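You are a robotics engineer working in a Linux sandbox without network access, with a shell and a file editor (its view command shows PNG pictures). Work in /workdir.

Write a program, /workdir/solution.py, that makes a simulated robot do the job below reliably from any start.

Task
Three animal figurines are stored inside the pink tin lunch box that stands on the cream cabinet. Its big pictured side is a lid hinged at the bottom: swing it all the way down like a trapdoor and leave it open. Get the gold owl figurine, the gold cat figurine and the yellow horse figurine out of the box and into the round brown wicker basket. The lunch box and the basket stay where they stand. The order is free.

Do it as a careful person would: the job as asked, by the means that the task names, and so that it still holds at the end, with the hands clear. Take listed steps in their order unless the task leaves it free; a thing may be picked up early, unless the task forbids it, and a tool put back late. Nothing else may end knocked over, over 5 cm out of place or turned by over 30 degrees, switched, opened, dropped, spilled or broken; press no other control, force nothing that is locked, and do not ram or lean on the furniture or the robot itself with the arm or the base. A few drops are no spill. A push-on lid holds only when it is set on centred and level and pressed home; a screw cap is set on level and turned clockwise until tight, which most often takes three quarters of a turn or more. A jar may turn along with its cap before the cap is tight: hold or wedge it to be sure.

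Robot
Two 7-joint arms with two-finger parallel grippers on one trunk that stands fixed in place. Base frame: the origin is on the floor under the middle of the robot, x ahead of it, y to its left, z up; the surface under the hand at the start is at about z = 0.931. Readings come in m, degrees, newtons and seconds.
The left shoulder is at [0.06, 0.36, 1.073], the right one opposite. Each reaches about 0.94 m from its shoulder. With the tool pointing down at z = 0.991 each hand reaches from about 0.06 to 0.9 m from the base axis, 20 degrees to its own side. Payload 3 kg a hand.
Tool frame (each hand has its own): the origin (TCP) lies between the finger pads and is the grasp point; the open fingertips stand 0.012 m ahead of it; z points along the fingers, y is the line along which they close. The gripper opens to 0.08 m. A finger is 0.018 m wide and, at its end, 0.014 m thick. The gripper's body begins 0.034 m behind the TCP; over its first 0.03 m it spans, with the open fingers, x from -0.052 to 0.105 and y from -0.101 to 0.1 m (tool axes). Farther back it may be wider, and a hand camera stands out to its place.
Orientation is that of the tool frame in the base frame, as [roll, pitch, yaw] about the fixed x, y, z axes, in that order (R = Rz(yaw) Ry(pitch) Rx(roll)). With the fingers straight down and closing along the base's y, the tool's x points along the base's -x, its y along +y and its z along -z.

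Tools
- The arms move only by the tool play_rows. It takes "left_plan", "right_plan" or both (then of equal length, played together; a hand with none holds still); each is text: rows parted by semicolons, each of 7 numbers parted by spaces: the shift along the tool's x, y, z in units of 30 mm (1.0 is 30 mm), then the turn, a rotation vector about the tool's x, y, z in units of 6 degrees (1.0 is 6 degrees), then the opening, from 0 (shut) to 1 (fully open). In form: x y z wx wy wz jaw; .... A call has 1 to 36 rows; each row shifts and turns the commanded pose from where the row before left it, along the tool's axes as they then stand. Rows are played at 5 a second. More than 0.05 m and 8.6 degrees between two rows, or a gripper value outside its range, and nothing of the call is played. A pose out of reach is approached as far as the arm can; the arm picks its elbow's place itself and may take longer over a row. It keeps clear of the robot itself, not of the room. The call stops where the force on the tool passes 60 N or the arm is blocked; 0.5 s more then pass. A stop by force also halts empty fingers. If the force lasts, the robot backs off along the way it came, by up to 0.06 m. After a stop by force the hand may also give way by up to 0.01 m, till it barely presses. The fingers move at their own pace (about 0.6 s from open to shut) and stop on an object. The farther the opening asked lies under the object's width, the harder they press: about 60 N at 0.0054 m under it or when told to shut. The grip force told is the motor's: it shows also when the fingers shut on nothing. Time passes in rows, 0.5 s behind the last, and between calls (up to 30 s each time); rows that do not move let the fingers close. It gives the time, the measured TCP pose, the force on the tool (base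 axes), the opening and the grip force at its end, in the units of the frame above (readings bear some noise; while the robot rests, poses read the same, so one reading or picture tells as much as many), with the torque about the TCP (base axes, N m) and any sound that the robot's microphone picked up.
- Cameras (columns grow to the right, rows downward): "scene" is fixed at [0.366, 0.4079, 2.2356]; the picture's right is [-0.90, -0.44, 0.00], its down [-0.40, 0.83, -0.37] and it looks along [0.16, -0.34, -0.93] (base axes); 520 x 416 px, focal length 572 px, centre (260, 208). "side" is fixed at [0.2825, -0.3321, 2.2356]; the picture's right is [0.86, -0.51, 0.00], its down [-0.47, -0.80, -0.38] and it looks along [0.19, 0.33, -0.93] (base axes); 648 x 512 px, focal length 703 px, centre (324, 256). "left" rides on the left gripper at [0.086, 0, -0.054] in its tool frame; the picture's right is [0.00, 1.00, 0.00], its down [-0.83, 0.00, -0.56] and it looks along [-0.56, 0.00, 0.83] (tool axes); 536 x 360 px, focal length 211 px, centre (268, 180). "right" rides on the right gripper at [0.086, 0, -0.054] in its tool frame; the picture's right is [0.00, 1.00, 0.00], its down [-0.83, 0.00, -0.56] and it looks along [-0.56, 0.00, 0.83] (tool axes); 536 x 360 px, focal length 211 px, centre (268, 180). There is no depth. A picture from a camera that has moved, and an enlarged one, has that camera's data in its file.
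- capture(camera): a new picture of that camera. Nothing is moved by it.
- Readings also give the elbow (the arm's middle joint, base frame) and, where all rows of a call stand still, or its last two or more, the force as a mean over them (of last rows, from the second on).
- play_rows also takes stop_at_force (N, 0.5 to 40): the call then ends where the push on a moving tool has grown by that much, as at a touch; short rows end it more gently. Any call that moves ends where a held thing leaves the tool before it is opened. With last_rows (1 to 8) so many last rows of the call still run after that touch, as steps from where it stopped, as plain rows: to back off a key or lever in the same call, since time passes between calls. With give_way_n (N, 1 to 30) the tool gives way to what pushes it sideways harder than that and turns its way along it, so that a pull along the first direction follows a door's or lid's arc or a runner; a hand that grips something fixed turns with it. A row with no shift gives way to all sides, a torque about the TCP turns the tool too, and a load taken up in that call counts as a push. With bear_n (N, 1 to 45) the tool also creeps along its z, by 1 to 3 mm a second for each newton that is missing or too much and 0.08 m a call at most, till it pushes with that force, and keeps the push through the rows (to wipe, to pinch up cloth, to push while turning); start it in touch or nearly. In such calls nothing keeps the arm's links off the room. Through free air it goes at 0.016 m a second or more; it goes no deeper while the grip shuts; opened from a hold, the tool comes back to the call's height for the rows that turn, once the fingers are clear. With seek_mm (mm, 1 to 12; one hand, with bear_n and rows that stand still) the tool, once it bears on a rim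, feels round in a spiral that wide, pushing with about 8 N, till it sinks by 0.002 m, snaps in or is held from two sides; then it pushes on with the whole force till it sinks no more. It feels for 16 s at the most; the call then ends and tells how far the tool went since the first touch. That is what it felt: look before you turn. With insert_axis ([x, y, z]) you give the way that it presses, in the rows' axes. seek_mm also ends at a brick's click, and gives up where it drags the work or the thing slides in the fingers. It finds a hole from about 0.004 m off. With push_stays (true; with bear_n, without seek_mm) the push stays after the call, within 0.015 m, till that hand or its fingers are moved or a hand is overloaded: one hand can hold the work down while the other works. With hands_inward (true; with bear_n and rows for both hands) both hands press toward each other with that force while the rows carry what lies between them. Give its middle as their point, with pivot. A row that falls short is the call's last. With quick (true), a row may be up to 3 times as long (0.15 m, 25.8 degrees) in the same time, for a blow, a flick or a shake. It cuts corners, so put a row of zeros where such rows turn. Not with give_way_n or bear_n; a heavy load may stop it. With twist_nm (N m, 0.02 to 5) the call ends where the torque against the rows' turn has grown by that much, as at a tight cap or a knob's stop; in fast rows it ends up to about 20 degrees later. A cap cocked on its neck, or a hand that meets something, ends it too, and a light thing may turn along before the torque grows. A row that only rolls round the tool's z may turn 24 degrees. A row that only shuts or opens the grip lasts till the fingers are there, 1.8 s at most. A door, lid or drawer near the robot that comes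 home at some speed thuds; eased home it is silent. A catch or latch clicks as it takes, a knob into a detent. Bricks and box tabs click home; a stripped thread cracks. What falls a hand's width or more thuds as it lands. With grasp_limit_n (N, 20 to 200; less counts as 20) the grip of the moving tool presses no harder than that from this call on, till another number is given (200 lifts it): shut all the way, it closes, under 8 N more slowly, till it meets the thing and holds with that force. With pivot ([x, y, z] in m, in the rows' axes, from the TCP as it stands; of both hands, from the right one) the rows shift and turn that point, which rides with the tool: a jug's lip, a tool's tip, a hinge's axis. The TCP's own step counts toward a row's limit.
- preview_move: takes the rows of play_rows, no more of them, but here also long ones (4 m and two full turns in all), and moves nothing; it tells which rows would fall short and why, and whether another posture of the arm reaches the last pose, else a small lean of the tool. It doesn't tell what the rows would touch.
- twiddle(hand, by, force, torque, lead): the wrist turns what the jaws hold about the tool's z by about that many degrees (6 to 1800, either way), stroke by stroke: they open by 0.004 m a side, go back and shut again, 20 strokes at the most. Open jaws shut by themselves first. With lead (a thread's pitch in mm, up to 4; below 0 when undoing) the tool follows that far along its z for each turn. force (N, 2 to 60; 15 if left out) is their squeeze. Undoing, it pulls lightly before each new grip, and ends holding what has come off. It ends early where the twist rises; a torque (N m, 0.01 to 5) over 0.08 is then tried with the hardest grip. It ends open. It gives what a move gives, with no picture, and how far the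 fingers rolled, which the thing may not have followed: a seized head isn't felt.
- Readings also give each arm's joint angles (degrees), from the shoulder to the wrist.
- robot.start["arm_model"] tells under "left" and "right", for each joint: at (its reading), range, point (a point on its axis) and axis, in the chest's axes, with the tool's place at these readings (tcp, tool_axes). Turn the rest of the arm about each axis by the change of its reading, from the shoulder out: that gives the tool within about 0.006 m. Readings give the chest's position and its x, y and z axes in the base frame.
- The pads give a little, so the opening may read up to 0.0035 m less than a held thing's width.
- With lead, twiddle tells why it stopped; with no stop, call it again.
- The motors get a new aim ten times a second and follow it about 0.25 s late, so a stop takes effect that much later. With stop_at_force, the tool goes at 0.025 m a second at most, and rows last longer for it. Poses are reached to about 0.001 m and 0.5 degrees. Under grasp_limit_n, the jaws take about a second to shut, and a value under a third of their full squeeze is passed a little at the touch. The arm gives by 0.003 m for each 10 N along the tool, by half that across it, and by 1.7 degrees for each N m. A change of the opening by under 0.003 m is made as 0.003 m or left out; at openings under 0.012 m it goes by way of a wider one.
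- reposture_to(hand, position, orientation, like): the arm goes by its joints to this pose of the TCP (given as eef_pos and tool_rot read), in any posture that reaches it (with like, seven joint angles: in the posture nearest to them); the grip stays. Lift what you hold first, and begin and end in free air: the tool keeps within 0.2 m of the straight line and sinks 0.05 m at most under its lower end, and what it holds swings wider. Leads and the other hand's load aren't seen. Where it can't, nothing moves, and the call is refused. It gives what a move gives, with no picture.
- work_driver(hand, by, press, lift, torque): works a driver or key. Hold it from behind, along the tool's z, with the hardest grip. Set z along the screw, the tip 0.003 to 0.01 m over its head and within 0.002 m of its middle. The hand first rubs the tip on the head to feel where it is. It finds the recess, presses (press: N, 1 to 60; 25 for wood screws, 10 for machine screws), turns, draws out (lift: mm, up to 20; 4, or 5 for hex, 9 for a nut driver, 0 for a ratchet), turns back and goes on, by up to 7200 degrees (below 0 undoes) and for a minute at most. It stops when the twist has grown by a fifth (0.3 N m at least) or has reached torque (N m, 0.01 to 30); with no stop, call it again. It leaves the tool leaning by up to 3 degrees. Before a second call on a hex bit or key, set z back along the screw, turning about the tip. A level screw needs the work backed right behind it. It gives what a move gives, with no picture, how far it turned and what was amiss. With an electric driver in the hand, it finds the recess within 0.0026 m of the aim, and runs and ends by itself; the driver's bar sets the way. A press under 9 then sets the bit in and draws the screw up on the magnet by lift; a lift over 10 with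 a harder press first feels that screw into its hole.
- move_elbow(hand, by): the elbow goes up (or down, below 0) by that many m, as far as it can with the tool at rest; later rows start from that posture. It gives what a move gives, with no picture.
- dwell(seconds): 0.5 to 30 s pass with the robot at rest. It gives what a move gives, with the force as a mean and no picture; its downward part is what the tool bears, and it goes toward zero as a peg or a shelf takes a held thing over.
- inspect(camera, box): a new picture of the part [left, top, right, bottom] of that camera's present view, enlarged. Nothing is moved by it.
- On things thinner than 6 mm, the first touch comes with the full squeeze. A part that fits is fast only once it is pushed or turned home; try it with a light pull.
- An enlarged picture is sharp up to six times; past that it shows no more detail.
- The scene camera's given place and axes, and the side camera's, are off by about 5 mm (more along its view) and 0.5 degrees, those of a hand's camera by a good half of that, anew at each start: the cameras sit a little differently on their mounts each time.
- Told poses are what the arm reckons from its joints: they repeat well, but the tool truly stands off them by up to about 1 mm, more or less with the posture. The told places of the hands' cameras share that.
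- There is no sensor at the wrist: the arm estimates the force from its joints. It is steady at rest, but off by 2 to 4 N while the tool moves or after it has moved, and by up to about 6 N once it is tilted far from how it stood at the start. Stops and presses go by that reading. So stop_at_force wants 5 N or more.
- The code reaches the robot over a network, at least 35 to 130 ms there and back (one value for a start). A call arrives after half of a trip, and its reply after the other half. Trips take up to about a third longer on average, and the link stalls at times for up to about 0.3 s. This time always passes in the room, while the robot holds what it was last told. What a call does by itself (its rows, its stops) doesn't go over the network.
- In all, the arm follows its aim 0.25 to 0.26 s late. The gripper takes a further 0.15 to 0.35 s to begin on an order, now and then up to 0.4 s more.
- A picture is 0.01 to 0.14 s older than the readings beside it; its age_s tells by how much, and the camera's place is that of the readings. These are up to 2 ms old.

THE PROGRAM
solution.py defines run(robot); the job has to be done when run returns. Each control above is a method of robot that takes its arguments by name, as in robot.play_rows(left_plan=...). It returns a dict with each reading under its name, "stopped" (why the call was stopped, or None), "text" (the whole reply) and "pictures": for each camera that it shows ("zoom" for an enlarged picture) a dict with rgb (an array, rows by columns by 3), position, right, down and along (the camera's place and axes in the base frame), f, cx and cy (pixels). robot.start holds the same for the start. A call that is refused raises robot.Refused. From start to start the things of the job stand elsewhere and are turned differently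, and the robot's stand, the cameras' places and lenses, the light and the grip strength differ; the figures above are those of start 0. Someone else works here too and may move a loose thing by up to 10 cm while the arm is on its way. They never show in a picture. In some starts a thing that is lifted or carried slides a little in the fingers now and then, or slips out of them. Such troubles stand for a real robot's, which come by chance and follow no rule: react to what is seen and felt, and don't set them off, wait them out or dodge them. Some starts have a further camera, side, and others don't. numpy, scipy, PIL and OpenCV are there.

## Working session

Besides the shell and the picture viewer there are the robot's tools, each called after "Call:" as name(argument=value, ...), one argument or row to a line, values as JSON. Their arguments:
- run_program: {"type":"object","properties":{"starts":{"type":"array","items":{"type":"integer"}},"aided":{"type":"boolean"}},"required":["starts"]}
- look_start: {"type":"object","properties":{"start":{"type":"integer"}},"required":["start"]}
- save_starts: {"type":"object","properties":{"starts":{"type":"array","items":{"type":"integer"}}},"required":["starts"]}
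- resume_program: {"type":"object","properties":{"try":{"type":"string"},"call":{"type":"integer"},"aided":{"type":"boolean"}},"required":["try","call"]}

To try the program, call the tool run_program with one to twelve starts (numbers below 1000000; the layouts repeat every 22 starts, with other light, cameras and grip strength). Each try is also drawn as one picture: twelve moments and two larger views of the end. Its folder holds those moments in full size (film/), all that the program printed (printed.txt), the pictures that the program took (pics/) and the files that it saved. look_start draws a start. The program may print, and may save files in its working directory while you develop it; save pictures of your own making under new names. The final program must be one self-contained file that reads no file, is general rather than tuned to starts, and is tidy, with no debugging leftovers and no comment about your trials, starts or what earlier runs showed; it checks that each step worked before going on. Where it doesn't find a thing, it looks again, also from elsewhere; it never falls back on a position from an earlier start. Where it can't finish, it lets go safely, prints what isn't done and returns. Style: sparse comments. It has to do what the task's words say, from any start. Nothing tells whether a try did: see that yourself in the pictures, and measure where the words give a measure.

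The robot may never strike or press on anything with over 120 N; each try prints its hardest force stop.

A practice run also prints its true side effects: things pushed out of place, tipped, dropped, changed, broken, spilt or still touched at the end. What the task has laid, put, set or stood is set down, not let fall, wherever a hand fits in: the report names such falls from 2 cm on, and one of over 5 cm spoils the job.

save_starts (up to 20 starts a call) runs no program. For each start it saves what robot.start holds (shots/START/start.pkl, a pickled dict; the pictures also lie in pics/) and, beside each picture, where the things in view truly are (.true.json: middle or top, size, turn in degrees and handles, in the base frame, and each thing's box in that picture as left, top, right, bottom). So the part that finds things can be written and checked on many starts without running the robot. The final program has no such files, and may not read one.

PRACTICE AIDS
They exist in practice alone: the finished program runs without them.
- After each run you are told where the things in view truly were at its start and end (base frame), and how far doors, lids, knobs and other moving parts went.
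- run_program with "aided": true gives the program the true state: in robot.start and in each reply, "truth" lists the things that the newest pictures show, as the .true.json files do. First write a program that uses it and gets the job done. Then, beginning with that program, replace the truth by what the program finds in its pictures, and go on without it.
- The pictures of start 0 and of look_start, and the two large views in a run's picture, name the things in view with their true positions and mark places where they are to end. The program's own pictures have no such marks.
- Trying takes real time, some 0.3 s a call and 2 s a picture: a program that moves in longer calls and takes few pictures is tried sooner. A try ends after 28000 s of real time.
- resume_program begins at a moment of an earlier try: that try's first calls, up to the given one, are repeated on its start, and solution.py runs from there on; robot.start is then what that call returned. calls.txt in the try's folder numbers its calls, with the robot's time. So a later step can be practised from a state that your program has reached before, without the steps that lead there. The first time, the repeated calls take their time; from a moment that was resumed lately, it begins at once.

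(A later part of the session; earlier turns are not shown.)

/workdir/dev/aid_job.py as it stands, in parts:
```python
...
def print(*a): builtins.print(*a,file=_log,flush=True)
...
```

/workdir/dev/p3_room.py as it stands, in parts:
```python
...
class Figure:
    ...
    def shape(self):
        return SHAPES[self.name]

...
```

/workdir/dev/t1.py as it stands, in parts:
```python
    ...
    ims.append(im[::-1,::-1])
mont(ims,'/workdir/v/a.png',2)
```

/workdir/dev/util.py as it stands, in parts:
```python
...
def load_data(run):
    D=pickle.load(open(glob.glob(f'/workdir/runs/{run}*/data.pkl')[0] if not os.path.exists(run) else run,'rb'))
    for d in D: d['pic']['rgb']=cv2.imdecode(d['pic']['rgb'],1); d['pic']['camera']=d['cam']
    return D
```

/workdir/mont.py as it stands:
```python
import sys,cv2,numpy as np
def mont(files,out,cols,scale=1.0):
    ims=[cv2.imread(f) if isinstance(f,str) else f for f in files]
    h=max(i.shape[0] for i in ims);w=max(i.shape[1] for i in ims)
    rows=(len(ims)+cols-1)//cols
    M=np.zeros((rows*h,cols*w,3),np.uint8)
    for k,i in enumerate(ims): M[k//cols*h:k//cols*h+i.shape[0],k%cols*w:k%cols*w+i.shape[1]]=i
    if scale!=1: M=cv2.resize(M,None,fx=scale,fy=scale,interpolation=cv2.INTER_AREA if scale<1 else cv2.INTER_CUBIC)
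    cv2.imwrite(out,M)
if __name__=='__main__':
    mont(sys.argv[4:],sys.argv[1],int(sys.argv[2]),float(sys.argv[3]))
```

```bash
cd /workdir && cat dev/p3_room.py dev/p4_rig.py
```

```text
# ---------------------------------------------------------------- the things of the job

@dataclass
class Grip:
    point: tuple
    width: float
    across: tuple = None  # closing direction; None for a round part
    cost: float = 0.0


@dataclass
class Shape:
    """A figurine at nominal size: a round foot and ellipsoids (middle, half axes, pitch); it faces +x."""
    foot_radius: float
    foot_height: float
    parts: list
    grips: list
    balls: np.ndarray = field(init=False)

    def __post_init__(self):
        half = self.foot_height / 2
        rim = heading(np.arange(0, 360, 30.0)) * (self.foot_radius - half) + half * UP
        balls = [np.column_stack([rim, np.full(len(rim), half)])]
        for middle, size, pitch in self.parts:
            longest, radius = np.argmax(size), np.sort(size)[1]
            reach = turn(EY, pitch)[:, longest] * (size[longest] - radius) * 0.8
            count = 1 if size[longest] < 1.2 * radius else 2 if size[longest] < 2.5 * radius else 3
            balls.append(row_of_balls(middle - reach * (count > 1), middle + reach, radius, count))
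        self.balls = np.vstack(balls)


def parts(*rows):
    """Ellipsoids given in mm; those off the middle plane come as a pair."""
    return [(np.array([x, side, z]) / 1000, np.array(size) / 1000, pitch)
            for (x, y, z), size, pitch in rows for side in sorted({y, -y})]


SHAPES = {
    "horse": Shape(0.0215, 0.006,
                   parts(((0, 0, 42), (22, 8.5, 9), 0), ((18, 0, 58), (8, 5, 16), 28),
                         ((31, 0, 70), (12, 5, 6), 20), ((23, 4, 78), (1.5, 1.5, 4), 0),
                         ((14, 5, 22), (3, 3, 18), 0), ((-14, 5, 22), (3, 3, 18), 0),
                         ((-22, 0, 36), (2.5, 2.5, 11), 0)),
                   [Grip((0.022, 0, 0.063), 0.011, (0, 1, 0)), Grip((0.005, 0, 0.043), 0.017, (0, 1, 0))]),
    "cat": Shape(0.0235, 0.008,
                 parts(((-1, 0, 31), (19, 17.5, 25), 0), ((6, 0, 66), (13.5, 14.5, 13.5), 0),
                       ((5, 9, 83), (3, 3.8, 8), 0), ((15, 6, 21), (4, 4, 14), 0)),
                 [Grip((0.006, 0, 0.066), 0.029), Grip((-0.001, 0, 0.033), 0.035)]),
    "owl": Shape(0.021, 0.008,
                 parts(((0, 0, 31), (17, 18.5, 24), 0), ((1, 0, 64), (15, 17, 13.5), 0),
                       ((1, 12, 78), (3, 3, 6.5), 0), ((14, 8, 66), (3, 6, 6), 0)),
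                 [Grip((0.001, 0, 0.064), 0.034), Grip((0, 0, 0.032), 0.037)]),
}


@dataclass
class Figure:
    name: str
    frame: np.ndarray
    scale: float = 1.0

    @property
    def shape(self):
        return SHAPES[self.name]

    @property
    def middle(self):
        return self.frame[:3, 3] + 0.036 * self.scale * self.frame[:3, 2]

    @property
    def upright(self):
        return self.frame[2, 2] > 0.95

    def balls(self):
        balls = self.shape.balls * self.scale
        return np.column_stack([to_world(self.frame, balls[:, :3]), balls[:, 3]])


@dataclass
class Box:
    """Its frame lies in the middle of the hinge, x into the box, z up. Sizes are nominal, times scale."""
    frame: np.ndarray
    scale: float
    angle: float
    HALF, FRONT, BACK, TOP, LID, WALL, HINGE = 0.1065, 0.0023, 0.0873, 0.1715, 0.1715, 0.003, 0.005

    def up_lid(self, angle):
        return self.frame[:3, :3] @ turn(EY, -angle) @ UP

    def lid_frame(self):
        return self.frame @ pose(np.zeros(3), turn(EY, -self.angle))

    def distance(self, points):
        local = to_local(self.frame, points) / self.scale
        low, high = np.array([(self.FRONT, -self.HALF, -self.HINGE), (self.BACK, self.HALF, self.TOP)])
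        hollow = block_distance(local, low + (-1, self.WALL, self.WALL), high - self.WALL)
        walls = np.maximum(block_distance(local, low, high), -hollow)
        walls = np.where(hollow < 0, np.hypot(hollow, np.maximum(self.FRONT - local[..., 0], 0)), walls)
        handle = block_distance(local, (0.04, -0.048, self.TOP), (0.05, 0.048, self.TOP + 0.029))
        return np.minimum(walls, handle) * self.scale

    def lid_distance(self, points):
        local = to_local(self.lid_frame(), points) / self.scale
        return block_distance(local, (-0.002, -self.HALF, 0), (0.002, self.HALF, self.LID)) * self.scale


@dataclass
class Basket:
    foot: np.ndarray
    radius: float
    height: float
    TAPER, FLOOR, WALL = 0.8, 0.005, 0.004

    def holds(self, figure):
        offset = figure.middle - self.foot
        return norm(offset[:2]) < 0.8 * self.radius and offset[2] < self.height

    def distance(self, points):
        local = points - self.foot
        flat = np.stack([norm(local[..., :2]), local[..., 2]], -1)
        half = self.WALL / 2
        base = np.array([self.TAPER * self.radius - half, 0])
        wall = np.array([self.radius - half, self.height - half]) - base
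        share = np.clip((flat - base) @ wall / (wall @ wall), 0, 1)
        return norm(flat - base - share[..., None] * wall) - half


@dataclass
class Room:
    """What the arms have to keep clear of. The shelf fills x > 0, y > 0 of its frame."""
    table: float
    box: Box = None
    basket: Basket = None
    shelf: np.ndarray = None
    figures: dict = field(default_factory=dict)
    with_lid: bool = True

    def without(self, name):
        return replace(self, figures={key: figure for key, figure in self.figures.items() if key != name})

    def shelf_distance(self, points):
        if self.shelf is None:
            return np.full(points.shape[:-1], np.inf)
        return block_distance(to_local(self.shelf, points), (0, 0, -3), (3, 3, 3))

    def distance(self, points, floors=True):
        flat = points.reshape(-1, 3)
        gap = self.shelf_distance(flat)
        if floors:
            gap = np.minimum(gap, flat[:, 2] - self.table)
        things = [(f.middle, 0.15, lambda p, balls=f.balls(): balls_distance(p, balls)) for f in self.figures.values()]
        if self.box:
            things.append((self.box.frame[:3, 3], 0.36, self.box.distance))
            if self.with_lid and floors:
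                things.append((self.box.frame[:3, 3], 0.34, self.box.lid_distance))
        if self.basket:
            things.append((self.basket.foot, 0.26, self.basket.distance))
        for middle, reach, distance in things:
            near = norm(flat - middle) < reach
            gap[near] = np.minimum(gap[near], distance(flat[near]))
        return gap.reshape(points.shape[:-1])

    def clearance(self, tools, balls, floors=True):
        return (self.distance(to_world(tools, balls[:, :3]), floors) - balls[:, 3]).min(-1)


# ---------------------------------------------------------------- moving the arms

class Rig:
    """The robot's controls, with moves that are checked against the room first."""

    def __init__(self, robot):
        self.robot = robot
        self.state = dict(robot.start)
        self.arms = {hand: Arm(hand, robot.start) for hand in HANDS}
        self.opening = {hand: FULL_OPEN for hand in HANDS}
        self.random = np.random.default_rng(2)

    def call(self, control, **arguments):
        try:
            reply = getattr(self.robot, control)(**arguments)
        except self.robot.Refused as why:
            raise Trouble(f"{control} was refused: {why}") from None
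        self.state.update(reply)
        return reply

    def tool(self, hand):
        axes = Rotation.from_euler("xyz", self.state[hand + "_tool_rot"], degrees=True).as_matrix()
        return pose(self.state[hand + "_eef_pos"], axes)

    def joints(self, hand):
        return np.array(self.state[hand + "_joint angles"])

    def width(self, hand):
        return self.state[hand + "_gripper_width"]

    def play(self, hand, rows, **options):
        """Returns why the rows were stopped, or None."""
        for first in range(0, len(rows), 36):
            plan = "; ".join(" ".join(f"{value:.5f}" for value in row) for row in rows[first:first + 36])
            stopped = self.call("play_rows", **{hand + "_plan": plan}, **options)["stopped"]
            if stopped:
                return stopped
        return None

    def follow(self, hand, goals, speed=0.12, openings=None, **options):
        """Straight lines through the goals. Returns why the move was stopped, or None."""
        here, rows = self.tool(hand), []
        for index, goal in enumerate(goals):
            if openings is not None:
                self.opening[hand] = openings[index]
            count = max(norm(goal[:3, 3] - here[:3, 3]) / (speed / 5), norm(twist(here, goal)) / 6, 1)
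            for step in between(here, goal, int(np.ceil(count))):
                rows.append([*to_local(here, step[:3, 3]) / 0.03, *twist(here, step) / 6,
                             self.opening[hand] / FULL_OPEN])
                here = step
        return self.play(hand, rows, **options)

    def move(self, hand, goals, **options):
        stopped = self.follow(hand, goals, **options)
        if stopped:
            raise Trouble(stopped)

    def set_opening(self, hand, opening, **options):
        self.opening[hand] = min(opening, FULL_OPEN)
        self.play(hand, [[0] * 6 + [self.opening[hand] / FULL_OPEN]] * 3, **options)

    def settle(self):
        self.call("dwell", seconds=0.6)

    def clearance(self, room, hand, q, with_hand=True, other=None):
        """Least gap of the arm in each posture to the room, the two arm stands and the other arm."""
        arm, idle = self.arms[hand], HANDS[hand == "left"]
        centres = arm.centres(q)
        gaps = room.distance(centres)
        if not with_hand:
            gaps[:, -len(HAND_OUTLINE):] = 1
        other = self.joints(idle) if other is None else other
        body = [np.column_stack([self.arms[idle].centres(other[None])[0], self.arms[idle].radii + 0.02])[::2]]
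        body += [row_of_balls(a.shoulder - 0.2 * UP, a.shoulder, 0.11, 3) for a in self.arms.values()]
        gaps[:, 6:] = np.minimum(gaps[:, 6:], balls_distance(centres[:, 6:], np.vstack(body)))
        return (gaps - arm.radii).min(1)

    def track(self, room, hand, q, paths):
        """Follows each path from its posture. Returns the first and last postures and a cost (inf: no way)."""
        arm = self.arms[hand]
        q, first, cost = q.copy(), None, np.zeros(len(q))
        for index in range(paths.shape[1]):
            alive = np.flatnonzero(np.isfinite(cost))
            if not len(alive):
                break
            moved, arrived = arm.solve(q[alive], paths[alive, index], 5 if index else 14)
            gap = self.clearance(room, hand, moved, with_hand=False, other=PARKED)
            smooth = (np.abs(moved - q[alive]).max(1) < 40) | (index == 0)
            here = arm.strain(moved) + 4 * np.maximum(1 - gap / 0.06, 0) ** 2
            cost[alive] = np.where(arrived & smooth & (gap > 0.012), np.maximum(cost[alive], here), np.inf)
            q[alive] = moved
            first = q.copy() if index == 0 else first
        return first, q, cost

    def best_postures(self, room, hand, paths, tries=12):
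        """For each path, the best posture to begin it in, the posture at its end, and the cost."""
        arm = self.arms[hand]
        first, last, cost = np.zeros((len(paths), 7)), np.zeros((len(paths), 7)), np.full(len(paths), np.inf)
        near = np.flatnonzero(arm.within_reach(paths).all(1))
        if len(near):
            guesses = arm.guesses(paths[near, 0], tries)
            guesses[:, 0] = self.joints(hand)
            starts, ends, costs = self.track(room, hand, guesses.reshape(-1, 7), np.repeat(paths[near], tries, 0))
            costs += 0.003 * norm(starts - self.joints(hand))
            best = costs.reshape(-1, tries).argmin(1) + tries * np.arange(len(near))
            first[near], last[near], cost[near] = starts[best], ends[best], costs[best]
        return first, last, cost

    def choose(self, room, paths, costs, hands=HANDS):
        """The best of the paths, as its index, the hand for it and the posture to begin it in."""
        paths, offers = np.array(paths), []
        for hand in hands:
            first, _, cost = self.best_postures(room, hand, paths)
            index = np.argmin(cost + costs)
            offers.append(((cost + costs)[index], index, hand, first[index]))
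        cost, index, hand, q = min(offers, key=lambda offer: offer[0])
        if not np.isfinite(cost):
            raise Trouble("no clear posture reaches there")
        return index, hand, q

    def route(self, room, hand, goal):
        """Postures to pass on a clear way to the goal."""
        start = self.joints(hand)
        ends = self.clearance(room, hand, np.array([start, goal]))

        def clear(a, b):
            a, b = np.broadcast_arrays(a, b)
            share = np.linspace(0, 1, int(np.abs(b - a).max() / 6) + 3)[:, None, None]
            q = (a + share * (b - a)).reshape(-1, 7)
            wanted = np.minimum(ends[0] + 0.0004 * norm(q - start), ends[1] + 0.0004 * norm(q - goal)) - 0.006
            return (self.clearance(room, hand, q) > np.minimum(wanted, 0.03)).reshape(len(share), -1).all(0)

        if clear(start[None], goal[None])[0]:
            return [goal]
        arm = self.arms[hand]
        for spread in (12, 20, 35):
            vias = start + self.random.uniform(0, 1, (100, 1)) * (goal - start)
            vias = np.clip(vias + self.random.normal(0, spread, vias.shape), arm.low + 10, arm.high - 10)
            vias = vias[(self.clearance(room, hand, vias) > 0.04) & (vias[:, 3] > 45)]
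            if not len(vias):
                continue
            pairs = list(product(vias[clear(start, vias)], vias[clear(goal, vias)]))
            pairs.sort(key=lambda pair: norm(pair[0] - start) + norm(pair[1] - pair[0]) + norm(goal - pair[1]))
            for a, b in pairs[:60]:
                if clear(a[None], b[None])[0]:
                    return [a, b, goal]
        raise Trouble("no clear way for the arm")

    def travel(self, room, hand, goal):
        """Takes the empty hand to a posture, in legs short enough to keep to the checked way."""
        for via in self.route(room, hand, goal):
            start = self.joints(hand)
            far = np.abs(via - start).max()
            for q in np.linspace(start, via, int(np.ceil((far - 0.5) / 45)) + 1)[1:]:
                tool = self.arms[hand].tool_at(q)
                angles = Rotation.from_matrix(tool[:3, :3]).as_euler("xyz", degrees=True)
                stopped = self.call("reposture_to", hand=hand, position=tool[:3, 3].tolist(),
                                    orientation=angles.tolist(), like=q.tolist())["stopped"]
                if stopped:
                    raise Trouble(stopped)

    def park(self, room, hand):
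        if np.abs(self.joints(hand) - PARKED).max() > 10:
            self.travel(room, hand, PARKED)

    def bring(self, room, hand, q):
        self.park(room, HANDS[hand == "left"])
        self.travel(room, hand, q)
```

```bash
cd /workdir && cat dev/p5_plan.py dev/aid_common.py dev/aid_job.py dev/util.py
```

```text
# ---------------------------------------------------------------- planning the lid and the transfers

def lid_stroke(box, lean, aside, flip):
    """Tool poses and openings: into the gap behind the lid, then down with the lid resting on the near finger."""
    hinge = box.frame[:3, 3] + aside * box.frame[:3, 1]
    length = box.LID * box.scale

    def tool(tip, tilt):
        return aim(tip + TIP * box.up_lid(tilt), -box.up_lid(tilt), flip * box.frame[:3, 1])

    lid_edge = hinge + length * box.up_lid(box.angle) + 0.002 * box.up_lid(box.angle - 90)
    box_edge = hinge + box.scale * box.frame[:3, :3] @ (box.FRONT, 0, box.TOP)
    inward = box.up_lid(lean - 90)
    play = min(((box_edge - lid_edge) @ inward - FINGER) / 2, 0.008)
    opening = 0.022
    middle = lid_edge + (play - opening / 2) * inward
    poses = [tool(middle + back * box.up_lid(lean), lean) for back in (0.05, 0.008, -0.013)]
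    openings = [opening] * 3
    for angle in np.linspace(box.angle + 8, 82.5, 26):
        tilt = np.interp(angle, (box.angle + 8, max(55, box.angle + 9)), (lean, 35))
        opening = np.interp(angle, (42, 72), (openings[0], FULL_OPEN))
        edge = hinge + length * box.up_lid(angle) - 0.002 * box.up_lid(angle - 90)
        poses.append(tool(edge - 0.015 * box.up_lid(tilt) + opening / 2 * box.up_lid(tilt - 90), tilt))
        openings.append(opening)
    return poses, openings


@dataclass
class Transfer:
    """One pick and place, as poses of the tool."""
    hand: str
    posture: np.ndarray
    ready: np.ndarray
    grasp: np.ndarray
    width: float
    opening: float
    cost: float
    lifted_posture: np.ndarray
    way: list = None
    goal: np.ndarray = None
    fall: float = 0.0


def backed_off(tools, by=0.06):
    return shifted(tools, -by * tools[..., :3, 2])


def grasp_poses(figure, from_above):
    """Tool poses that grip the figurine, each with the width there and a cost."""
    axes = figure.frame[:3, :3]
    for grip in figure.shape.grips:
        point = figure.frame[:3, 3] + figure.scale * axes @ grip.point
        if grip.across is not None:
            closings = [axes @ grip.across]
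        elif figure.upright:
            closings = heading(np.arange(0, 180, 15.0 if from_above else 7.5))
        else:
            closings = [unit(np.cross(UP, axes[:, 2]))]
        leans = (range(-30, 31, 10) if from_above and figure.upright else range(-60, 61, 15) if from_above
                 else range(-85, 86, 5) if figure.upright else range(-80, 81, 10))
        for closing, sign, lean in product(closings, (1, -1), leans):
            if abs(closing[2]) > 0.45 or (figure.upright and not from_above and abs(lean) < 40):
                continue
            y = sign * closing
            z = turn(y, lean) @ unit(y * y[2] - UP)
            for short in (0.004, 0.007) if from_above else (0.001, 0.005):
                tool = aim(point - short * z, z, np.cross(y, z))
                yield tool, grip.width * figure.scale, grip.cost + 150 * short


def free_grasps(room, figure, from_above):
    """The grasps at which the hand fits in, as arrays: tool poses, widths, openings and costs."""
    tools, widths, costs = map(np.array, zip(*grasp_poses(figure, from_above)))
    others = room.without(figure.name)
    ways = np.stack([backed_off(tools, by) for by in (0, 0.015, 0.035, 0.06)], 1)
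    palm = np.minimum(others.clearance(ways, PALM).min(1),
                      (room.shelf_distance(to_world(ways, PALM[:, :3])) - PALM[:, 3]).min((1, 2)) / 2.5)
    openings, best = np.zeros(len(tools)), np.full(len(tools), -1.0)
    for width, play in product(set(widths), (0.002, 0.003, 0.004, 0.006, 0.010)):
        some = np.flatnonzero((widths == width) & (palm > 0.002))
        fingers = others.clearance(ways[some, :3], finger_balls(width + 2 * play)).min(1, initial=1)
        better = np.minimum(fingers, play) > best[some]
        best[some[better]], openings[some[better]] = np.minimum(fingers, play)[better], width + 2 * play
    costs = costs + 4 * np.maximum(1 - palm / 0.012, 0) ** 2 + 4 * np.maximum(1 - best / 0.007, 0) ** 2
    keep = [i for i in np.argsort(costs) if best[i] > 0]
    return tools[keep], widths[keep], openings[keep], costs[keep]


def reachable_grasps(rig, room, figure, from_above):
    """The best grasps for each hand and each lean of the tool."""
    tools, widths, openings, costs = (column[:300] for column in free_grasps(room, figure, from_above))
    if not len(tools):
        return []
    paths = np.stack([backed_off(tools), tools, shifted(tools, 0.015 * UP)], 1)
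    kinds = np.round(np.column_stack([tools[:, 2, 0] * 10, tools[:, 2, 3] * 500]))
    found = []
    for hand in HANDS:
        first, last, cost = rig.best_postures(room, hand, paths)
        cost, taken = cost + costs, []
        for i in np.argsort(cost)[:np.isfinite(cost).sum()]:
            if taken.count(tuple(kinds[i])) < 2:
                taken.append(tuple(kinds[i]))
                found.append(Transfer(hand, first[i], paths[i, 0], tools[i], widths[i], openings[i], cost[i], last[i]))
    return sorted(found, key=lambda transfer: transfer.cost)


def in_hand(figure, tool):
    balls = figure.balls()
    return np.column_stack([to_local(tool, balls[:, :3]), balls[:, 3]])


def resting(tools, load, level):
    """The tool poses raised or lowered so that the load just touches the level."""
    lowest = (to_world(tools, load[:, :3])[..., 2] - load[:, 3]).min(-1)
    return shifted(tools, np.multiply.outer(level - lowest, UP))


def basket_spots(room, figure):
    """Places on the basket's floor, with costs: near the wall and close up, to leave room for the rest."""
    basket = room.basket
    ring = basket.TAPER * basket.radius - basket.WALL - 0.03
    spots = np.vstack([basket.foot + ring * heading(np.arange(0, 360, 20.0)), basket.foot])
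    costs = np.append(np.zeros(len(spots) - 1), 2.0)
    inside = [other.balls() for other in room.without(figure.name).figures.values() if basket.holds(other)]
    if inside:
        gap = balls_distance(spots * (1, 1, 0), np.vstack(inside) * (1, 1, 0, 1)) - figure.shape.foot_radius
        costs += 150 * np.maximum(0.008 - gap, 0) + 100 * np.maximum(gap - 0.01, 0) * (len(inside) == 1)
    keep = np.flatnonzero(costs < costs.min() + 1.0)
    keep = keep[::1 + len(keep) // 8]
    return spots[keep], costs[keep]


def basket_goals(rig, room, figure, transfer):
    """Ways to end the transfer in the basket, with the figurine as low and as upright as the hand allows."""
    basket, others = room.basket, room.without(figure.name)
    load = in_hand(figure, transfer.grasp)
    hand = np.vstack([PALM + (0, 0, 0, 0.003), finger_balls(transfer.width + 0.012) + (0, 0, 0, 0.001), load])
    spots, spot_costs = basket_spots(room, figure)
    grasp, middle = transfer.grasp[:3, :3], to_local(transfer.grasp, figure.middle)
    axis = grasp.T @ figure.frame[:3, 2]
    tilted = [grasp] if figure.upright else grasp @ turn(EY, np.arange(-90, 91, 15))
    tilted = [axes for axes in tilted if axes[2, 2] < -0.8]
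    options = list(product(tilted, range(-160, 161, 20), range(len(spots))))
    if not options:
        return []
    axes = turn(UP, [yaw for _, yaw, _ in options]) @ np.array([axes for axes, _, _ in options])
    tools = resting(pose(spots[[spot for _, _, spot in options]] - axes @ middle, axes), load,
                    basket.foot[2] + basket.FLOOR)
    costs = np.array([spot_costs[spot] + 0.004 * abs(yaw) for _, yaw, spot in options]) + 1 - axes[:, 2] @ axis
    found, waiting = [], np.flatnonzero(rig.arms[transfer.hand].within_reach(tools))
    outside = replace(others, basket=None, figures={}).clearance(tools[waiting], PALM, floors=False)
    costs[waiting] += 3 * np.maximum(1 - outside / 0.02, 0) ** 2
    waiting = waiting[outside > 0.005]
    for fall in (0, 0.003, 0.006, 0.009, 0.012, 0.016, 0.022, 0.03, 0.038):
        raised = shifted(tools[waiting], fall * UP)
        fits = others.clearance(raised, hand, floors=False) > 0
        found += [replace(transfer, goal=goal, fall=fall, cost=transfer.cost + cost + 250 * fall)
                  for goal, cost in zip(raised[fits], costs[waiting[fits]])]
        waiting = waiting[~fits]
        if len(found) > 30:
            break
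    return found


def ways_to_basket(room, figure, transfer):
    """Corner points of the carry: straight across, round the box's corner, or over the box."""
    load = in_hand(figure, transfer.grasp)
    ends = np.array([transfer.grasp, transfer.goal])
    up, over = resting(ends, load, room.basket.foot[2] + room.basket.height + 0.02)
    start, end = to_local(room.box.frame, ends[:, :3, 3])
    corner = between(up, over, 2)[0]
    corner[:2, 3] = to_world(room.box.frame, np.array([(min(start[0], -0.13), end[1], 0)]))[0, :2]
    high = resting(ends, load, room.table + 0.235)
    return [([up, between(up, over, 2)[0], over], 0.0), ([up, corner, over], 0.3), ([*high, over], 1.5)]


def best_carry(rig, room, figure, transfers):
    """The cheapest of the transfers whose way is clear for load, hand and arm."""
    others, best = room.without(figure.name), None
    transfers = sorted(transfers, key=lambda transfer: transfer.cost)
    for first in range(0, len(transfers), 90):
        if best and best.cost < transfers[first].cost + 0.7:
            break
        for hand in HANDS:
            batch, paths = [], []
            for transfer in transfers[first:first + 90]:
                if transfer.hand != hand:
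                    continue
                corners = [transfer.grasp, *transfer.way, transfer.goal]
                path = np.array([step for a, b in zip(corners, corners[1:]) for step in between(a, b, 5)])
                balls = np.vstack([PALM, in_hand(figure, transfer.grasp)])
                gaps = others.clearance(path, balls, floors=False)
                if gaps.min() > min(0, others.clearance(transfer.grasp, balls, floors=False)) - 0.001:
                    tight = 2 * max(1 - gaps[5:-5].min() / 0.018, 0) ** 2
                    batch.append(replace(transfer, cost=transfer.cost + tight))
                    paths.append(path)
            if batch:
                starts = np.array([transfer.lifted_posture for transfer in batch])
                costs = rig.track(others, hand, starts, np.array(paths))[2] + [transfer.cost for transfer in batch]
                if costs.min() < (best.cost if best else np.inf):
                    best = replace(batch[costs.argmin()], cost=costs.min())
    return best


def plan_to_basket(rig, room, figure, grasps):
    goals = [goal for transfer in grasps for goal in basket_goals(rig, room, figure, transfer)]
    goals = sorted(goals, key=lambda transfer: transfer.cost)[:300]
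    return best_carry(rig, room, figure, [replace(goal, way=way, cost=goal.cost + cost)
                                          for goal in goals for way, cost in ways_to_basket(room, figure, goal)])


def plan_to_lid(rig, room, figure, grasps):
    """Draws the figurine out onto the open lid, where it can be gripped from above."""
    box, options = room.box, []
    side = np.sign(to_local(box.frame, room.basket.foot)[1])
    for transfer, (out, aside, cost), yaw in product(
            grasps[:16], ((0.125, 0.045, 0), (0.125, 0, 0.3), (0.10, 0.045, 0.8), (0.125, -0.045, 1)), (0, -20, 20)):
        spot = to_world(box.lid_frame(), box.scale * np.array([(0.002, side * aside, out)]))[0]
        load = in_hand(figure, transfer.grasp)
        axes = turn(UP, yaw) @ transfer.grasp[:3, :3]
        goal = resting(pose(spot - axes @ to_local(transfer.grasp, figure.middle), axes), load, spot[2])
        lifted = shifted(transfer.grasp, max(goal[2, 3] - transfer.grasp[2, 3] + 0.005, 0.008) * UP)
        depth = to_local(box.frame, figure.middle)[0]
        drawn = shifted(lifted, -np.clip(depth + 0.045, 0, 0.12) * box.frame[:3, 0])
        options.append(replace(transfer, way=[lifted, drawn, shifted(goal, 0.012 * UP)], goal=goal,
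                               cost=transfer.cost + cost + 0.01 * abs(yaw)))
    return best_carry(rig, room, figure, options)


def viewpoints(mount, target, bearings, elevations, distances, rolls):
    """Tool poses that turn the hand's camera on the target, a little away from the fingers."""
    tools = []
    for bearing, elevation, distance, roll in product(bearings, elevations, distances, rolls):
        away = turn(UP, bearing) @ turn(EY, -elevation)
        camera = aim(target + distance * away[:, 0], -away[:, 0], turn(away[:, 0], roll) @ -away[:, 1])
        tools.append(camera @ pose(np.zeros(3), turn(EX, -8)) @ np.linalg.inv(mount))
    return np.array(tools)


SHELF_TRUE={0:(-.292,.178),1:(-.228,.25),2:(-.128,.25),3:(-.179,.249),4:(-.286,.31),5:(-.134,.251),6:(-.124,.25),7:(-.336,.25),8:(-.291,.185),9:(-.252,.25),10:(-.137,.249),11:(-.357,.248),12:(-.285,.286),13:(-.258,.249),14:(-.287,.221),15:(-.131,.25),16:(-.185,.251),17:(-.29,.312),18:(-.294,.177),19:(-.374,.251),20:(-.253,.249),21:(-.29,.30)}
PIV_TRUE=np.array([[0.733,0.187],[0.706,0.132],[0.592,0.171],[0.634,0.225],[0.778,0.037],[0.548,0.091],[0.603,0.111],[0.845,0.091],[0.716,0.277],[0.723,0.105],[0.585,0.215],[0.85,0.191],[0.773,0.083],[0.675,0.255],[0.778,0.08],[0.628,0.129],[0.663,0.125],[0.781,0.131],[0.699,0.279],[0.766,-0.334],[0.663,0.189],[0.723,0.061]])
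def true_fig(n,t):
    sc=t['size'][2]/{'owl':0.084,'cat':0.0905,'horse':0.0765}[n]
    R=turn(UP,t['yaw']-90.0)
    p=np.array(t['centre']); p[2]=t['foot_top_z'][0]
    if n=='horse': p-=R[:,0]*0.0105*sc
    return Figure(n,pose(p,R),sc)
def true_box(T):
    l=T['lunch box lid']; p=np.array(l['pivot']); ax=np.array(l['axis'])
    return Box(aim(p,UP,np.cross(UP,ax)),2*norm(np.array(l['centre'])-p)/0.1715,l['now'])
def true_room(T):
    box=true_box(T); b=T['wicker basket']; z=b['foot_top_z'][0]
    k=int(np.argmin(norm(PIV_TRUE-box.frame[:2,3])))
    return Room(z,box,Basket(np.array([*b['centre'][:2],z]),b['size'][0]/2,b['size'][2]),box.frame@pose(np.array([*SHELF_TRUE[k],0])),
                {n:true_fig(n,T[n+' figurine']) for n in SHAPES})
import pickle,time
import builtins
_log=open("log.txt","w")
def print(*a): builtins.print(*a,file=_log,flush=True)
np.set_printoptions(precision=4, suppress=True, linewidth=200)
class DevRig(Rig):
    T={}
    def call(s,control,**kw):
        t0=s.state['clock']
        try: rep=super().call(control,**kw)
        except Trouble as e: print('   !!',e); raise
        for t in rep.get('truth',[]): s.T[t['name']]=t
        if control in('play_rows','reposture_to'):
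            h=kw.get('hand') or ('left' if 'left_plan' in kw else 'right')
            extra={k:v for k,v in rep.items() if not k.startswith(('left','right','chest')) and k not in('stopped','text','clock','truth','pictures')}
            print('   ',control[:4],h[0],rep['clock'],rep[h+'_eef_pos'],'F',rep[h+'_ft_force'],'w',rep[h+'_gripper_width'],'q',s.joints(h).round().astype(int),
                  'dq',(s.joints(h)-kw['like']).round().astype(int) if 'like' in kw else '','gap %.3f'%s.clearance(s.room,h,s.joints(h)[None],False)[0] if hasattr(s,'room') else '',rep['stopped'] or '',extra or '')
        return rep
def proj(c,P):
    d=np.asarray(P)-c['position']; z=d@c['along']
    return np.stack([c['cx']+c['f']*(d@c['right'])/z,c['cy']+c['f']*(d@c['down'])/z],-1)
def run(robot):
    rig=DevRig(robot); rig.T.update({t['name']:t for t in robot.start['truth']}); room=rig.room=true_room(rig.T); data=[]
    cp=lambda c:aim(c['position'],c['along'],c['right'])
    mount={h:np.linalg.inv(rig.tool(h))@cp(robot.start['pictures'][h]) for h in HANDS}
    def snap(label,cam,target=None,radius=0):
        c=dict(robot.start['pictures'][cam]); H,W=c['rgb'].shape[:2]
        if cam in HANDS:
            F=rig.tool(cam)@mount[cam]; c.update(position=F[:3,3],right=F[:3,0],down=F[:3,1],along=F[:3,2])
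        box=[0,0,W,H]
        if target is not None:
            u=proj(c,target); r=c['f']*radius/max((target-c['position'])@c['along'],0.02)
            box=[int(max(0,u[0]-r)),int(max(0,u[1]-r)),int(min(W,u[0]+r)),int(min(H,u[1]+r))]
        try: p=dict(rig.call('inspect',camera=cam,box=box)['pictures']['zoom'])
        except Trouble: return
        p['rgb']=cv2.imencode('.png',p['rgb'])[1]
        data.append(dict(label=label,cam=cam,pic=p,truth=dict(rig.T),tools={h:rig.tool(h) for h in HANDS},q={h:rig.joints(h) for h in HANDS},w={h:rig.width(h) for h in HANDS}))
    def view(label,target,radius,bear,elev,dist,rolls,hands=HANDS):
        yaw=np.degrees(np.arctan2(*room.box.frame[1::-1,0]))
        tools=viewpoints(mount['left'],target,yaw+np.array(bear),elev,dist,rolls)
        tools=tools[room.clearance(tools,HAND_OUTLINE)>0.03]
        _,h,q=rig.choose(room,tools[:,None],0,hands); rig.bring(room,h,q); rig.settle(); snap(label,h,target,radius); return h
    def boxmid(): return to_world(room.box.frame,np.array([[0.02,0,0.09]]))[0]
    def transfer(t,name,label):
        h=t.hand; f=room.figures[name]; print(label,name,h,'planned q',t.posture.round(),t.lifted_posture.round(),'w',t.width,t.opening,'fall',t.fall)
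        rig.bring(room,h,t.posture); rig.move(h,[t.ready]); rig.settle()
        snap(label+'_ready_'+name,h,f.middle,0.08); snap(label+'_readyfull_'+name,h)
        rig.set_opening(h,t.opening)
        rig.move(h,[backed_off(t.grasp,0.035)],speed=0.06); rig.follow(h,[t.grasp],speed=0.025,stop_at_force=7)
        rig.set_opening(h,0,grasp_limit_n=40)
        rig.move(h,t.way[:1],speed=0.06); rig.move(h,t.way[1:],speed=0.06 if label=='out' else 0.12)
        if label=='in':
            rig.settle(); snap('over_'+name,h); snap('over_'+name,'scene',room.basket.foot,0.2); rig.move(h,[shifted(t.goal,0.03*UP)],speed=0.08)
        rig.follow(h,[shifted(t.goal,-0.002*UP)],speed=0.012,stop_at_force=6)
        rig.set_opening(h,t.width+0.012)
        here=rig.tool(h); rig.move(h,[backed_off(here,0.05),shifted(backed_off(here,0.05),0.05*UP)],speed=0.08); rig.set_opening(h,0.08)
        room.figures[name]=replace(f,frame=t.goal@np.linalg.inv(t.grasp)@f.frame)
        snap(label+'_done_'+name,h); snap(label+'_done_'+name,'scene',room.figures[name].middle,0.15)
        tt=rig.T[name+' figurine']; print('  expected',room.figures[name].frame[:3,3],'true',true_fig(name,tt).frame[:3,3],tt['yaw'],tt['tilt'])
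        if label=='out': room.figures[name]=replace(true_fig(name,tt),scale=f.scale)
    try:
        for c in('scene',*HANDS): snap('start',c)
        snap('start_box','scene',boxmid(),0.17)
        opts=list(product((10,18,25),(0.04,-0.04,0.075,-0.075),(1,-1))); strokes=[lid_stroke(room.box,*o) for o in opts]
        paths=np.array([s[0] for s in strokes])[:,[0,2,5,9,13,17,21,25,28]]; bare=replace(room,with_lid=False)
        gap=bare.clearance(paths,PALM)[:,:-2].min(1)
        i,h,q=rig.choose(bare,paths,np.array([0.04*o[0] for o in opts])+5*np.maximum(1-gap/0.015,0)**2); print('lid',opts[i],h,q.round(),gap[i])
        for b in((215,205,195),(145,155,165)): view('shut',boxmid(),0.16,b,(45,55),(0.33,),(0,),[h]); snap('shutfull',h)
        snap('shut','scene',boxmid(),0.17)
        rig.bring(room,h,q); P,O=strokes[i]; rig.move(h,P[:1]); rig.settle(); snap('gap',h)
        rig.set_opening(h,O[0]); rig.move(h,P[1:2],speed=0.06); rig.follow(h,P[2:3],speed=0.015,stop_at_force=6)
        rig.move(h,P[3:],speed=0.05,openings=O[3:])
        out=shifted(P[-1],-0.02*room.box.frame[:3,0]); rig.move(h,[out],speed=0.012); rig.move(h,[shifted(out,0.12*UP)])
        snap('opened',h); snap('opened','scene',room.box.frame[:3,3],0.22); print('LID',rig.T['lunch box lid']); room.box=true_box(rig.T)
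        inside=to_world(room.box.frame,np.array([[0.02,0,0.05]]))[0]
        for b in((205,195),(155,165,172)): h=view('inside',inside,0.11,b,(22,30),(0.25,0.29),(0,)); snap('insidefull',h)
        for b in((180,200,220),): h=view('basket',room.basket.foot+0.05*UP,0.13,b,(52,60),(0.3,0.34),(0,180)); snap('basket','scene',room.basket.foot,0.15)
        for n in SHAPES:
          try:
            f=room.figures[n]=true_fig(n,rig.T[n+' figurine'])
            transfer(plan_to_lid(rig,room,f,reachable_grasps(rig,room,f,False)),n,'out')
            f=room.figures[n]; room.basket=true_room(rig.T).basket
            if SIDE_VIEWS:
                for b in((265,255),(180,185)): view('side_'+n,f.middle+0.008*UP,0.055,b,(20,25),(0.2,0.23),(0,))
            transfer(plan_to_basket(rig,room,f,reachable_grasps(rig,room,f,True)),n,'in')
          except (Trouble,AttributeError) as e:
            print('TROUBLE',n,e); builtins.print('TROUBLE',n,e)
            for h in HANDS:
                if np.abs(rig.joints(h)-PARKED).max()>10:
                    rig.set_opening(h,0.05); here=backed_off(rig.tool(h),0.05); rig.follow(h,[here,shifted(here,0.04*UP)])
            snap('lost_'+n,'scene'); f=room.figures[n]=replace(true_fig(n,rig.T[n+' figurine']),scale=f.scale); print(rig.T[n+' figurine'])
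            for b in((215,205,195),(145,155,165)):
                try: view('lost_'+n,f.middle,0.2,b,(50,60),(0.3,),(0,180))
                except Trouble as e: print(e)
        for h in HANDS: rig.park(room,h)
        snap('end','scene'); snap('end_basket','scene',room.basket.foot,0.12)
    finally:
        pickle.dump(data,open('data.pkl','wb'))
SIDE_VIEWS=False
import json,glob,pickle,sys,os
sys.path.insert(0,'/workdir')
import numpy as np,cv2
from mont import mont
np.set_printoptions(precision=4, suppress=True, linewidth=200)
for f in sorted(glob.glob('/workdir/dev/p[0-9]*.py')): exec(compile(open(f).read(),f,'exec'))
exec(open('/workdir/dev/aid_common.py').read())
def load_truth(s):
    T={};B=[]
    for k in (s%22,s%22+22):
        for f in glob.glob(f'/workdir/shots/{k}/pics/*.true.json'):
            for t in json.load(open(f))['things']:
                T[t['name']]=t
    return T
def load_start(s): return pickle.load(open(f'/workdir/shots/{s}/start.pkl','rb'))
def load_pic(f):
    f=f.replace('.png','').replace('.json','')
    c={k:np.array(v) if isinstance(v,list) else v for k,v in json.load(open(f+'.json')).items()}
    c['rgb']=cv2.imread(f+'.png')[...,::-1].copy(); return c
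def proj(c,P):
    d=np.asarray(P)-c['position']; z=d@c['along']
    return np.stack([c['cx']+c['f']*(d@c['right'])/z,c['cy']+c['f']*(d@c['down'])/z],-1)-0.5
SPH=unit(np.random.default_rng(0).normal(size=(400,3)))
def draw_fig(im,c,fig,k=1,col=(0,255,0)):
    sh=fig.shape
    ring=heading(np.arange(0,360,15.))*sh.foot_radius
    for P in [np.vstack([ring,ring+sh.foot_height*UP])]+[m+(SPH*s)@turn(EY,p).T for m,s,p in sh.parts]:
        u=(proj(c,to_world(fig.frame,P*fig.scale))+0.5)*k-0.5
        cv2.polylines(im,[cv2.convexHull((u*16).astype(np.int32))],True,col,1,cv2.LINE_AA,4)
def load_data(run):
    D=pickle.load(open(glob.glob(f'/workdir/runs/{run}*/data.pkl')[0] if not os.path.exists(run) else run,'rb'))
    for d in D: d['pic']['rgb']=cv2.imdecode(d['pic']['rgb'],1); d['pic']['camera']=d['cam']
    return D
```

```bash
cd /workdir && for s in 44 52; do grep -n -B6 -A2 '!!' runs/007_start$s/log.txt | cut -c1-260; done; grep -n 'expected\|^in \|^out \|TROUB' runs/007_start{49,62,63}/log.txt | cut -c1-230
```

```text
109-    play l 204.6 [0.5683, 0.1338, 1.0893] F [-1.1, 0.4, 1.3] w 0.0799 q [125  59 -97 138  56  21  10] dq  gap 0.072  
110-  expected [0.6108 0.1454 0.9419] true [0.612 0.144 0.94 ] -90.0 2
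111-in owl right planned q [43. 29. -1. 81.  1. 60. -3.] [43. 33. -1. 82.  1. 56. -3.] w 0.034 0.054000000000000006 fall 0
112-    repo l 212.0 [0.6469, -0.1256, 1.2392] F [-1.4, -0.6, 2.6] w 0.0799 q [100  37 -69 101  34  -1  14] dq [ 0  0  0  0 -1  0  1] gap 0.072  
113-    repo l 213.9 [0.5118, -0.0534, 1.7296] F [0.1, 1.9, 0.0] w 0.0799 q [ 75  15 -39  64  16 -23  13] dq [-1  0  3  0  3  0 -4] gap 0.072  
114-    repo l 215.7 [0.3876, -0.0283, 1.7188] F [0.4, 0.4, 0.2] w 0.0799 q [ 54 -18  -3  87  13  16 -11] dq [ 0  0  0  0  1 -1  0] gap 0.072  
115:   !! reposture_to was refused: it found no way there; nothing moved
116-TROUBLE owl reposture_to was refused: it found no way there; nothing moved
117-    play l 218.2 [0.3873, -0.0284, 1.719] F [0.4, 0.2, 0.1] w 0.0492 q [ 54 -18  -3  87  13  16 -11] dq  gap 0.072  
131-    play l 258.1 [0.5553, 0.2061, 1.085] F [1.7, 0.5, 1.7] w 0.0455 q [ 128   52 -102  147   39   16   22] dq  gap 0.076  
132-    play l 259.7 [0.5552, 0.206, 1.085] F [1.4, 0.5, 1.4] w 0.0799 q [ 128   52 -102  147   39   16   22] dq  gap 0.076  
133-  expected [0.5954 0.2219 0.938 ] true [0.595 0.221 0.937] -85.0 2
134-in owl right planned q [  36.   29.   19.   89.  -39.   44. -121.] [  36.   36.   17.   83.  -40.   42. -121.] w 0.033190476190476194 0.05319047619047619 fall 0.012
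135-    repo l 263.8 [0.5608, -0.1275, 1.1767] F [-0.1, -0.2, -1.0] w 0.0799 q [104  15 -64 108  33  29  -3] dq [-1 -1  2  0 -2  0  1] gap 0.076  
136-    repo l 265.7 [0.4793, 0.0713, 1.3043] F [-0.5, -0.7, -1.2] w 0.0799 q [ 70 -27 -36 116  17  63   1] dq [ 2 -1 -2  0 -1  0  1] gap 0.076  
137:   !! reposture_to was refused: it found no way there; nothing moved
138-TROUBLE owl reposture_to was refused: it found no way there; nothing moved
139-    play l 268.2 [0.4798, 0.0714, 1.3042] F [0.1, -0.6, -1.4] w 0.0491 q [ 70 -26 -36 116  17  63   1] dq  gap 0.076  
runs/007_start49/log.txt:24:out horse left planned q [  38.   -5.    1.  151. -135.   54.  -24.] [  36.    2.   -1.  141. -139.   50.  -23.] w 0.010928104575163399 0.0309281045751634 fall 0.0
runs/007_start49/log.txt:43:  expected [0.424  0.0559 0.9408] true [0.4244 0.0553 0.94  ] -94.0 2
runs/007_start49/log.txt:44:in horse right planned q [-38. -47.  78. 124.  44.  66.  25.] [-41. -47.  85. 126.  47.  61.  24.] w 0.010928104575163399 0.0309281045751634 fall 0
runs/007_start49/log.txt:63:  expected [ 0.634 -0.223  0.935] true [ 0.6324 -0.2239  0.935 ] -95.0 0
runs/007_start49/log.txt:64:out cat right planned q [-54. -44.  96. 124.  -7.  33.  80.] [-63. -45. 102. 122.  -7.  28.  79.] w 0.028839779005524865 0.03483977900552487 fall 0.0
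runs/007_start49/log.txt:80:  expected [0.424  0.0559 0.9408] true [0.426 0.053 0.939] -94.0 2
runs/007_start49/log.txt:81:in cat right planned q [-45. -18.  89. 118.  20.  64.  94.] [-53. -18.  98. 121.  21.  58.  94.] w 0.028839779005524865 0.048839779005524865 fall 0
runs/007_start49/log.txt:97:  expected [ 0.5964 -0.2545  0.935 ] true [ 0.596 -0.257  0.935] -95.0 0
runs/007_start49/log.txt:98:out owl right planned q [-71. -32. 113. 121. -23.   5.  65.] [-85. -36. 124. 113. -21.   4.  62.] w 0.0335952380952381 0.0375952380952381 fall 0.0
runs/007_start49/log.txt:113:  expected [0.424  0.0559 0.9408] true [0.424 0.056 0.94 ] -94.0 2
runs/007_start49/log.txt:114:in owl right planned q [ -6.   2.  52. 118.  10.  61.  85.] [ -5.   6.  52. 122.   6.  54.  88.] w 0.0335952380952381 0.0535952380952381 fall 0
runs/007_start49/log.txt:129:  expected [ 0.5964 -0.1915  0.935 ] true [ 0.598 -0.191  0.935] -93.0 0
runs/007_start62/log.txt:26:out horse left planned q [ 56.  12. -42. 137.  33. -16. -14.] [ 39.  20. -29. 130.  20. -16.  -2.] w 0.011215686274509803 0.031215686274509803 fall 0.0
runs/007_start62/log.txt:44:  expected [0.5799 0.2288 0.9318] true [0.5801 0.2275 0.93  ] -109.0 2
runs/007_start62/log.txt:45:in horse left planned q [ 16. -11.  -2. 136.   1.  45.  -6.] [ 16.  -6.  -2. 138.   1.  38.  -6.] w 0.011215686274509803 0.031215686274509803 fall 0
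runs/007_start62/log.txt:62:  expected [ 0.657 -0.097  0.926] true [ 0.6551 -0.0975  0.926 ] -109.0 0
runs/007_start62/log.txt:63:out cat left planned q [ 10.  10.  -3. 135. -23. -17.  17.] [ 10.  19.  -2. 126. -21. -16.  17.] w 0.029801104972375692 0.035801104972375694 fall 0.0
runs/007_start62/log.txt:79:  expected [0.5799 0.2288 0.9318] true [0.581 0.227 0.93 ] -88.0 2
runs/007_start62/log.txt:80:in cat left planned q [ 15.  -2.  -1. 122.  -0.  60.  -0.] [ 15.   1.  -1. 126.   0.  53.  -1.] w 0.029801104972375692 0.04980110497237569 fall 0
runs/007_start62/log.txt:96:  expected [ 0.6005 -0.1176  0.926 ] true [ 0.595 -0.123  0.926] -85.0 0
runs/007_start62/log.txt:97:out owl left planned q [ 83.  31. -74. 136.  32.  -6.  12.] [ 65.  33. -60. 128.  30.  -7.  12.] w 0.03480952380952381 0.03880952380952381 fall 0.0
runs/007_start62/log.txt:114:  expected [0.5799 0.2288 0.9318] true [0.582 0.227 0.93 ] -86.0 2
runs/007_start62/log.txt:115:TROUBLE owl 'NoneType' object has no attribute 'hand'
runs/007_start63/log.txt:24:out horse right planned q [  15.   20.   -1.  118. -113.   58.  -39.] [  11.   25.   -3.  109. -115.   52.  -41.] w 0.0110718954248366 0.0310718954248366 fall 0.0
runs/007_start63/log.txt:41:  expected [ 0.643  -0.2947  0.9429] true [ 0.6444 -0.2954  0.941 ] -127.0 2
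runs/007_start63/log.txt:42:in horse right planned q [  26.   -0.  -16.  121.   -9.   53. -127.] [  25.    4.  -16.  123.   -8.   46. -128.] w 0.0110718954248366 0.0310718954248366 fall 0
runs/007_start63/log.txt:60:  expected [ 0.4906 -0.486   0.937 ] true [ 0.4936 -0.4852  0.937 ] -126.0 0
runs/007_start63/log.txt:61:out cat right planned q [ 76.  40. -78. 120. -12.  24.  75.] [ 65.  42. -71. 116. -12.  20.  73.] w 0.02916022099447514 0.03716022099447514 fall 0.0
runs/007_start63/log.txt:79:  expected [ 0.643  -0.2947  0.9429] true [ 0.643 -0.298  0.941] -128.0 2
runs/007_start63/log.txt:80:in cat right planned q [ 80.  25. -85. 113.  38.  68.  85.] [ 75.  27. -79. 115.  41.  63.  83.] w 0.02916022099447514 0.049160220994475146 fall 0
runs/007_start63/log.txt:90:TROUBLE cat stopped in row 7 (right hand): the held thing left the tool; the commanded pose is now the measured one
runs/007_start63/log.txt:97:out owl right planned q [ 68.  45. -65. 112.  34.   7.  16.] [ 57.  49. -57. 103.  34.   7.  16.] w 0.034 0.04 fall 0.0
runs/007_start63/log.txt:111:  expected [ 0.643  -0.2947  0.9429] true [ 0.645 -0.296  0.941] -126.0 2
runs/007_start63/log.txt:112:in owl right planned q [ 93.  13. -88. 120.  12.  50.  13.] [ 75.  15. -70. 122.  15.  45.  12.] w 0.034 0.054000000000000006 fall 0
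runs/007_start63/log.txt:128:  expected [ 0.4314 -0.486   0.937 ] true [ 0.432 -0.484  0.937] -126.0 0
```

```bash
cd /workdir && export OMP_NUM_THREADS=1 && cat mont.py && cat > dev/show.py <<'E'
import sys; sys.path.insert(0,'/workdir/dev')
from util import *
def sheet(ims,out,cols=3,w=536,h=360):
    tiles=[]
    for im,lab in ims:
        k=min(w/im.shape[1],h/im.shape[0]); t=np.zeros((h,w,3),np.uint8); r=cv2.resize(im,None,fx=k,fy=k,interpolation=cv2.INTER_AREA if k<1 else cv2.INTER_LINEAR)[:h,:w]
        t[:r.shape[0],:r.shape[1]]=r; cv2.putText(t,lab,(3,14),0,0.5,(0,0,0),3); cv2.putText(t,lab,(3,14),0,0.5,(255,255,0),1); tiles.append(t)
    while len(tiles)%cols: tiles.append(np.zeros((h,w,3),np.uint8))
    cv2.imwrite('/workdir/v/'+out+'.png',np.vstack([np.hstack(tiles[i:i+cols]) for i in range(0,len(tiles),cols)])[...,::-1])
if __name__=='__main__':
    D=load_data(sys.argv[1]); import re
    print([(i,d['label'],d['cam']) for i,d in enumerate(D)])
    sheet([(d['pic']['rgb'],f"{i} {d['label']} {d['cam']}") for i,d in enumerate(D) if re.match(sys.argv[2],d['label'])],'a',4,450,320)
E
python dev/show.py 007_start49 'start|shut|gap|opened|inside|basket'
```

```text
import sys,cv2,numpy as np
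def mont(files,out,cols,scale=1.0):
    ims=[cv2.imread(f) if isinstance(f,str) else f for f in files]
    h=max(i.shape[0] for i in ims);w=max(i.shape[1] for i in ims)
    rows=(len(ims)+cols-1)//cols
    M=np.zeros((rows*h,cols*w,3),np.uint8)
    for k,i in enumerate(ims): M[k//cols*h:k//cols*h+i.shape[0],k%cols*w:k%cols*w+i.shape[1]]=i
    if scale!=1: M=cv2.resize(M,None,fx=scale,fy=scale,interpolation=cv2.INTER_AREA if scale<1 else cv2.INTER_CUBIC)
    cv2.imwrite(out,M)
if __name__=='__main__':
    mont(sys.argv[4:],sys.argv[1],int(sys.argv[2]),float(sys.argv[3]))
[(0, 'start', 'scene'), (1, 'start', 'left'), (2, 'start', 'right'), (3, 'start_box', 'scene'), (4, 'shut', 'right'), (5, 'shutfull', 'right'), (6, 'shut', 'right'), (7, 'shutfull', 'right'), (8, 'shut', 'scene'), (9, 'gap', 'right'), (10, 'opened', 'right'), (11, 'opened', 'scene'), (12, 'inside', 'right'), (13, 'insidefull', 'right'), (14, 'inside', 'right'), (15, 'insidefull', 'right'), (16, 'basket', 'right'), (17, 'basket', 'scene'), (18, 'out_ready_horse', 'left'), (19, 'out_readyfull_horse', 'left'), (20, 'out_done_horse', 'left'), (21, 'out_done_horse', 'scene'), (22, 'in_ready_horse', 'right'), (23, 'in_readyfull_horse', 'right'), (24, 'over_horse', 'right'), (25, 'over_horse', 'scene'), (26, 'in_done_horse', 'right'), (27, 'in_done_horse', 'scene'), (28, 'out_ready_cat', 'right'), (29, 'out_readyfull_cat', 'right'), (30, 'out_done_cat', 'right'), (31, 'out_done_cat', 'scene'), (32, 'in_ready_cat', 'right'), (33, 'in_readyfull_cat', 'right'), (34, 'over_cat', 'right'), (35, 'over_cat', 'scene'), (36, 'in_done_cat', 'right'), (37, 'in_done_cat', 'scene'), (38, 'out_ready_owl', 'right'), (39, 'out_readyfull_owl', 'right'), (40, 'out_done_owl', 'right'), (41, 'out_done_owl', 'scene'), (42, 'in_ready_owl',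 'right'), (43, 'in_readyfull_owl', 'right'), (44, 'over_owl', 'right'), (45, 'over_owl', 'scene'), (46, 'in_done_owl', 'right'), (47, 'in_done_owl', 'scene'), (48, 'end', 'scene'), (49, 'end_basket', 'scene')]
```

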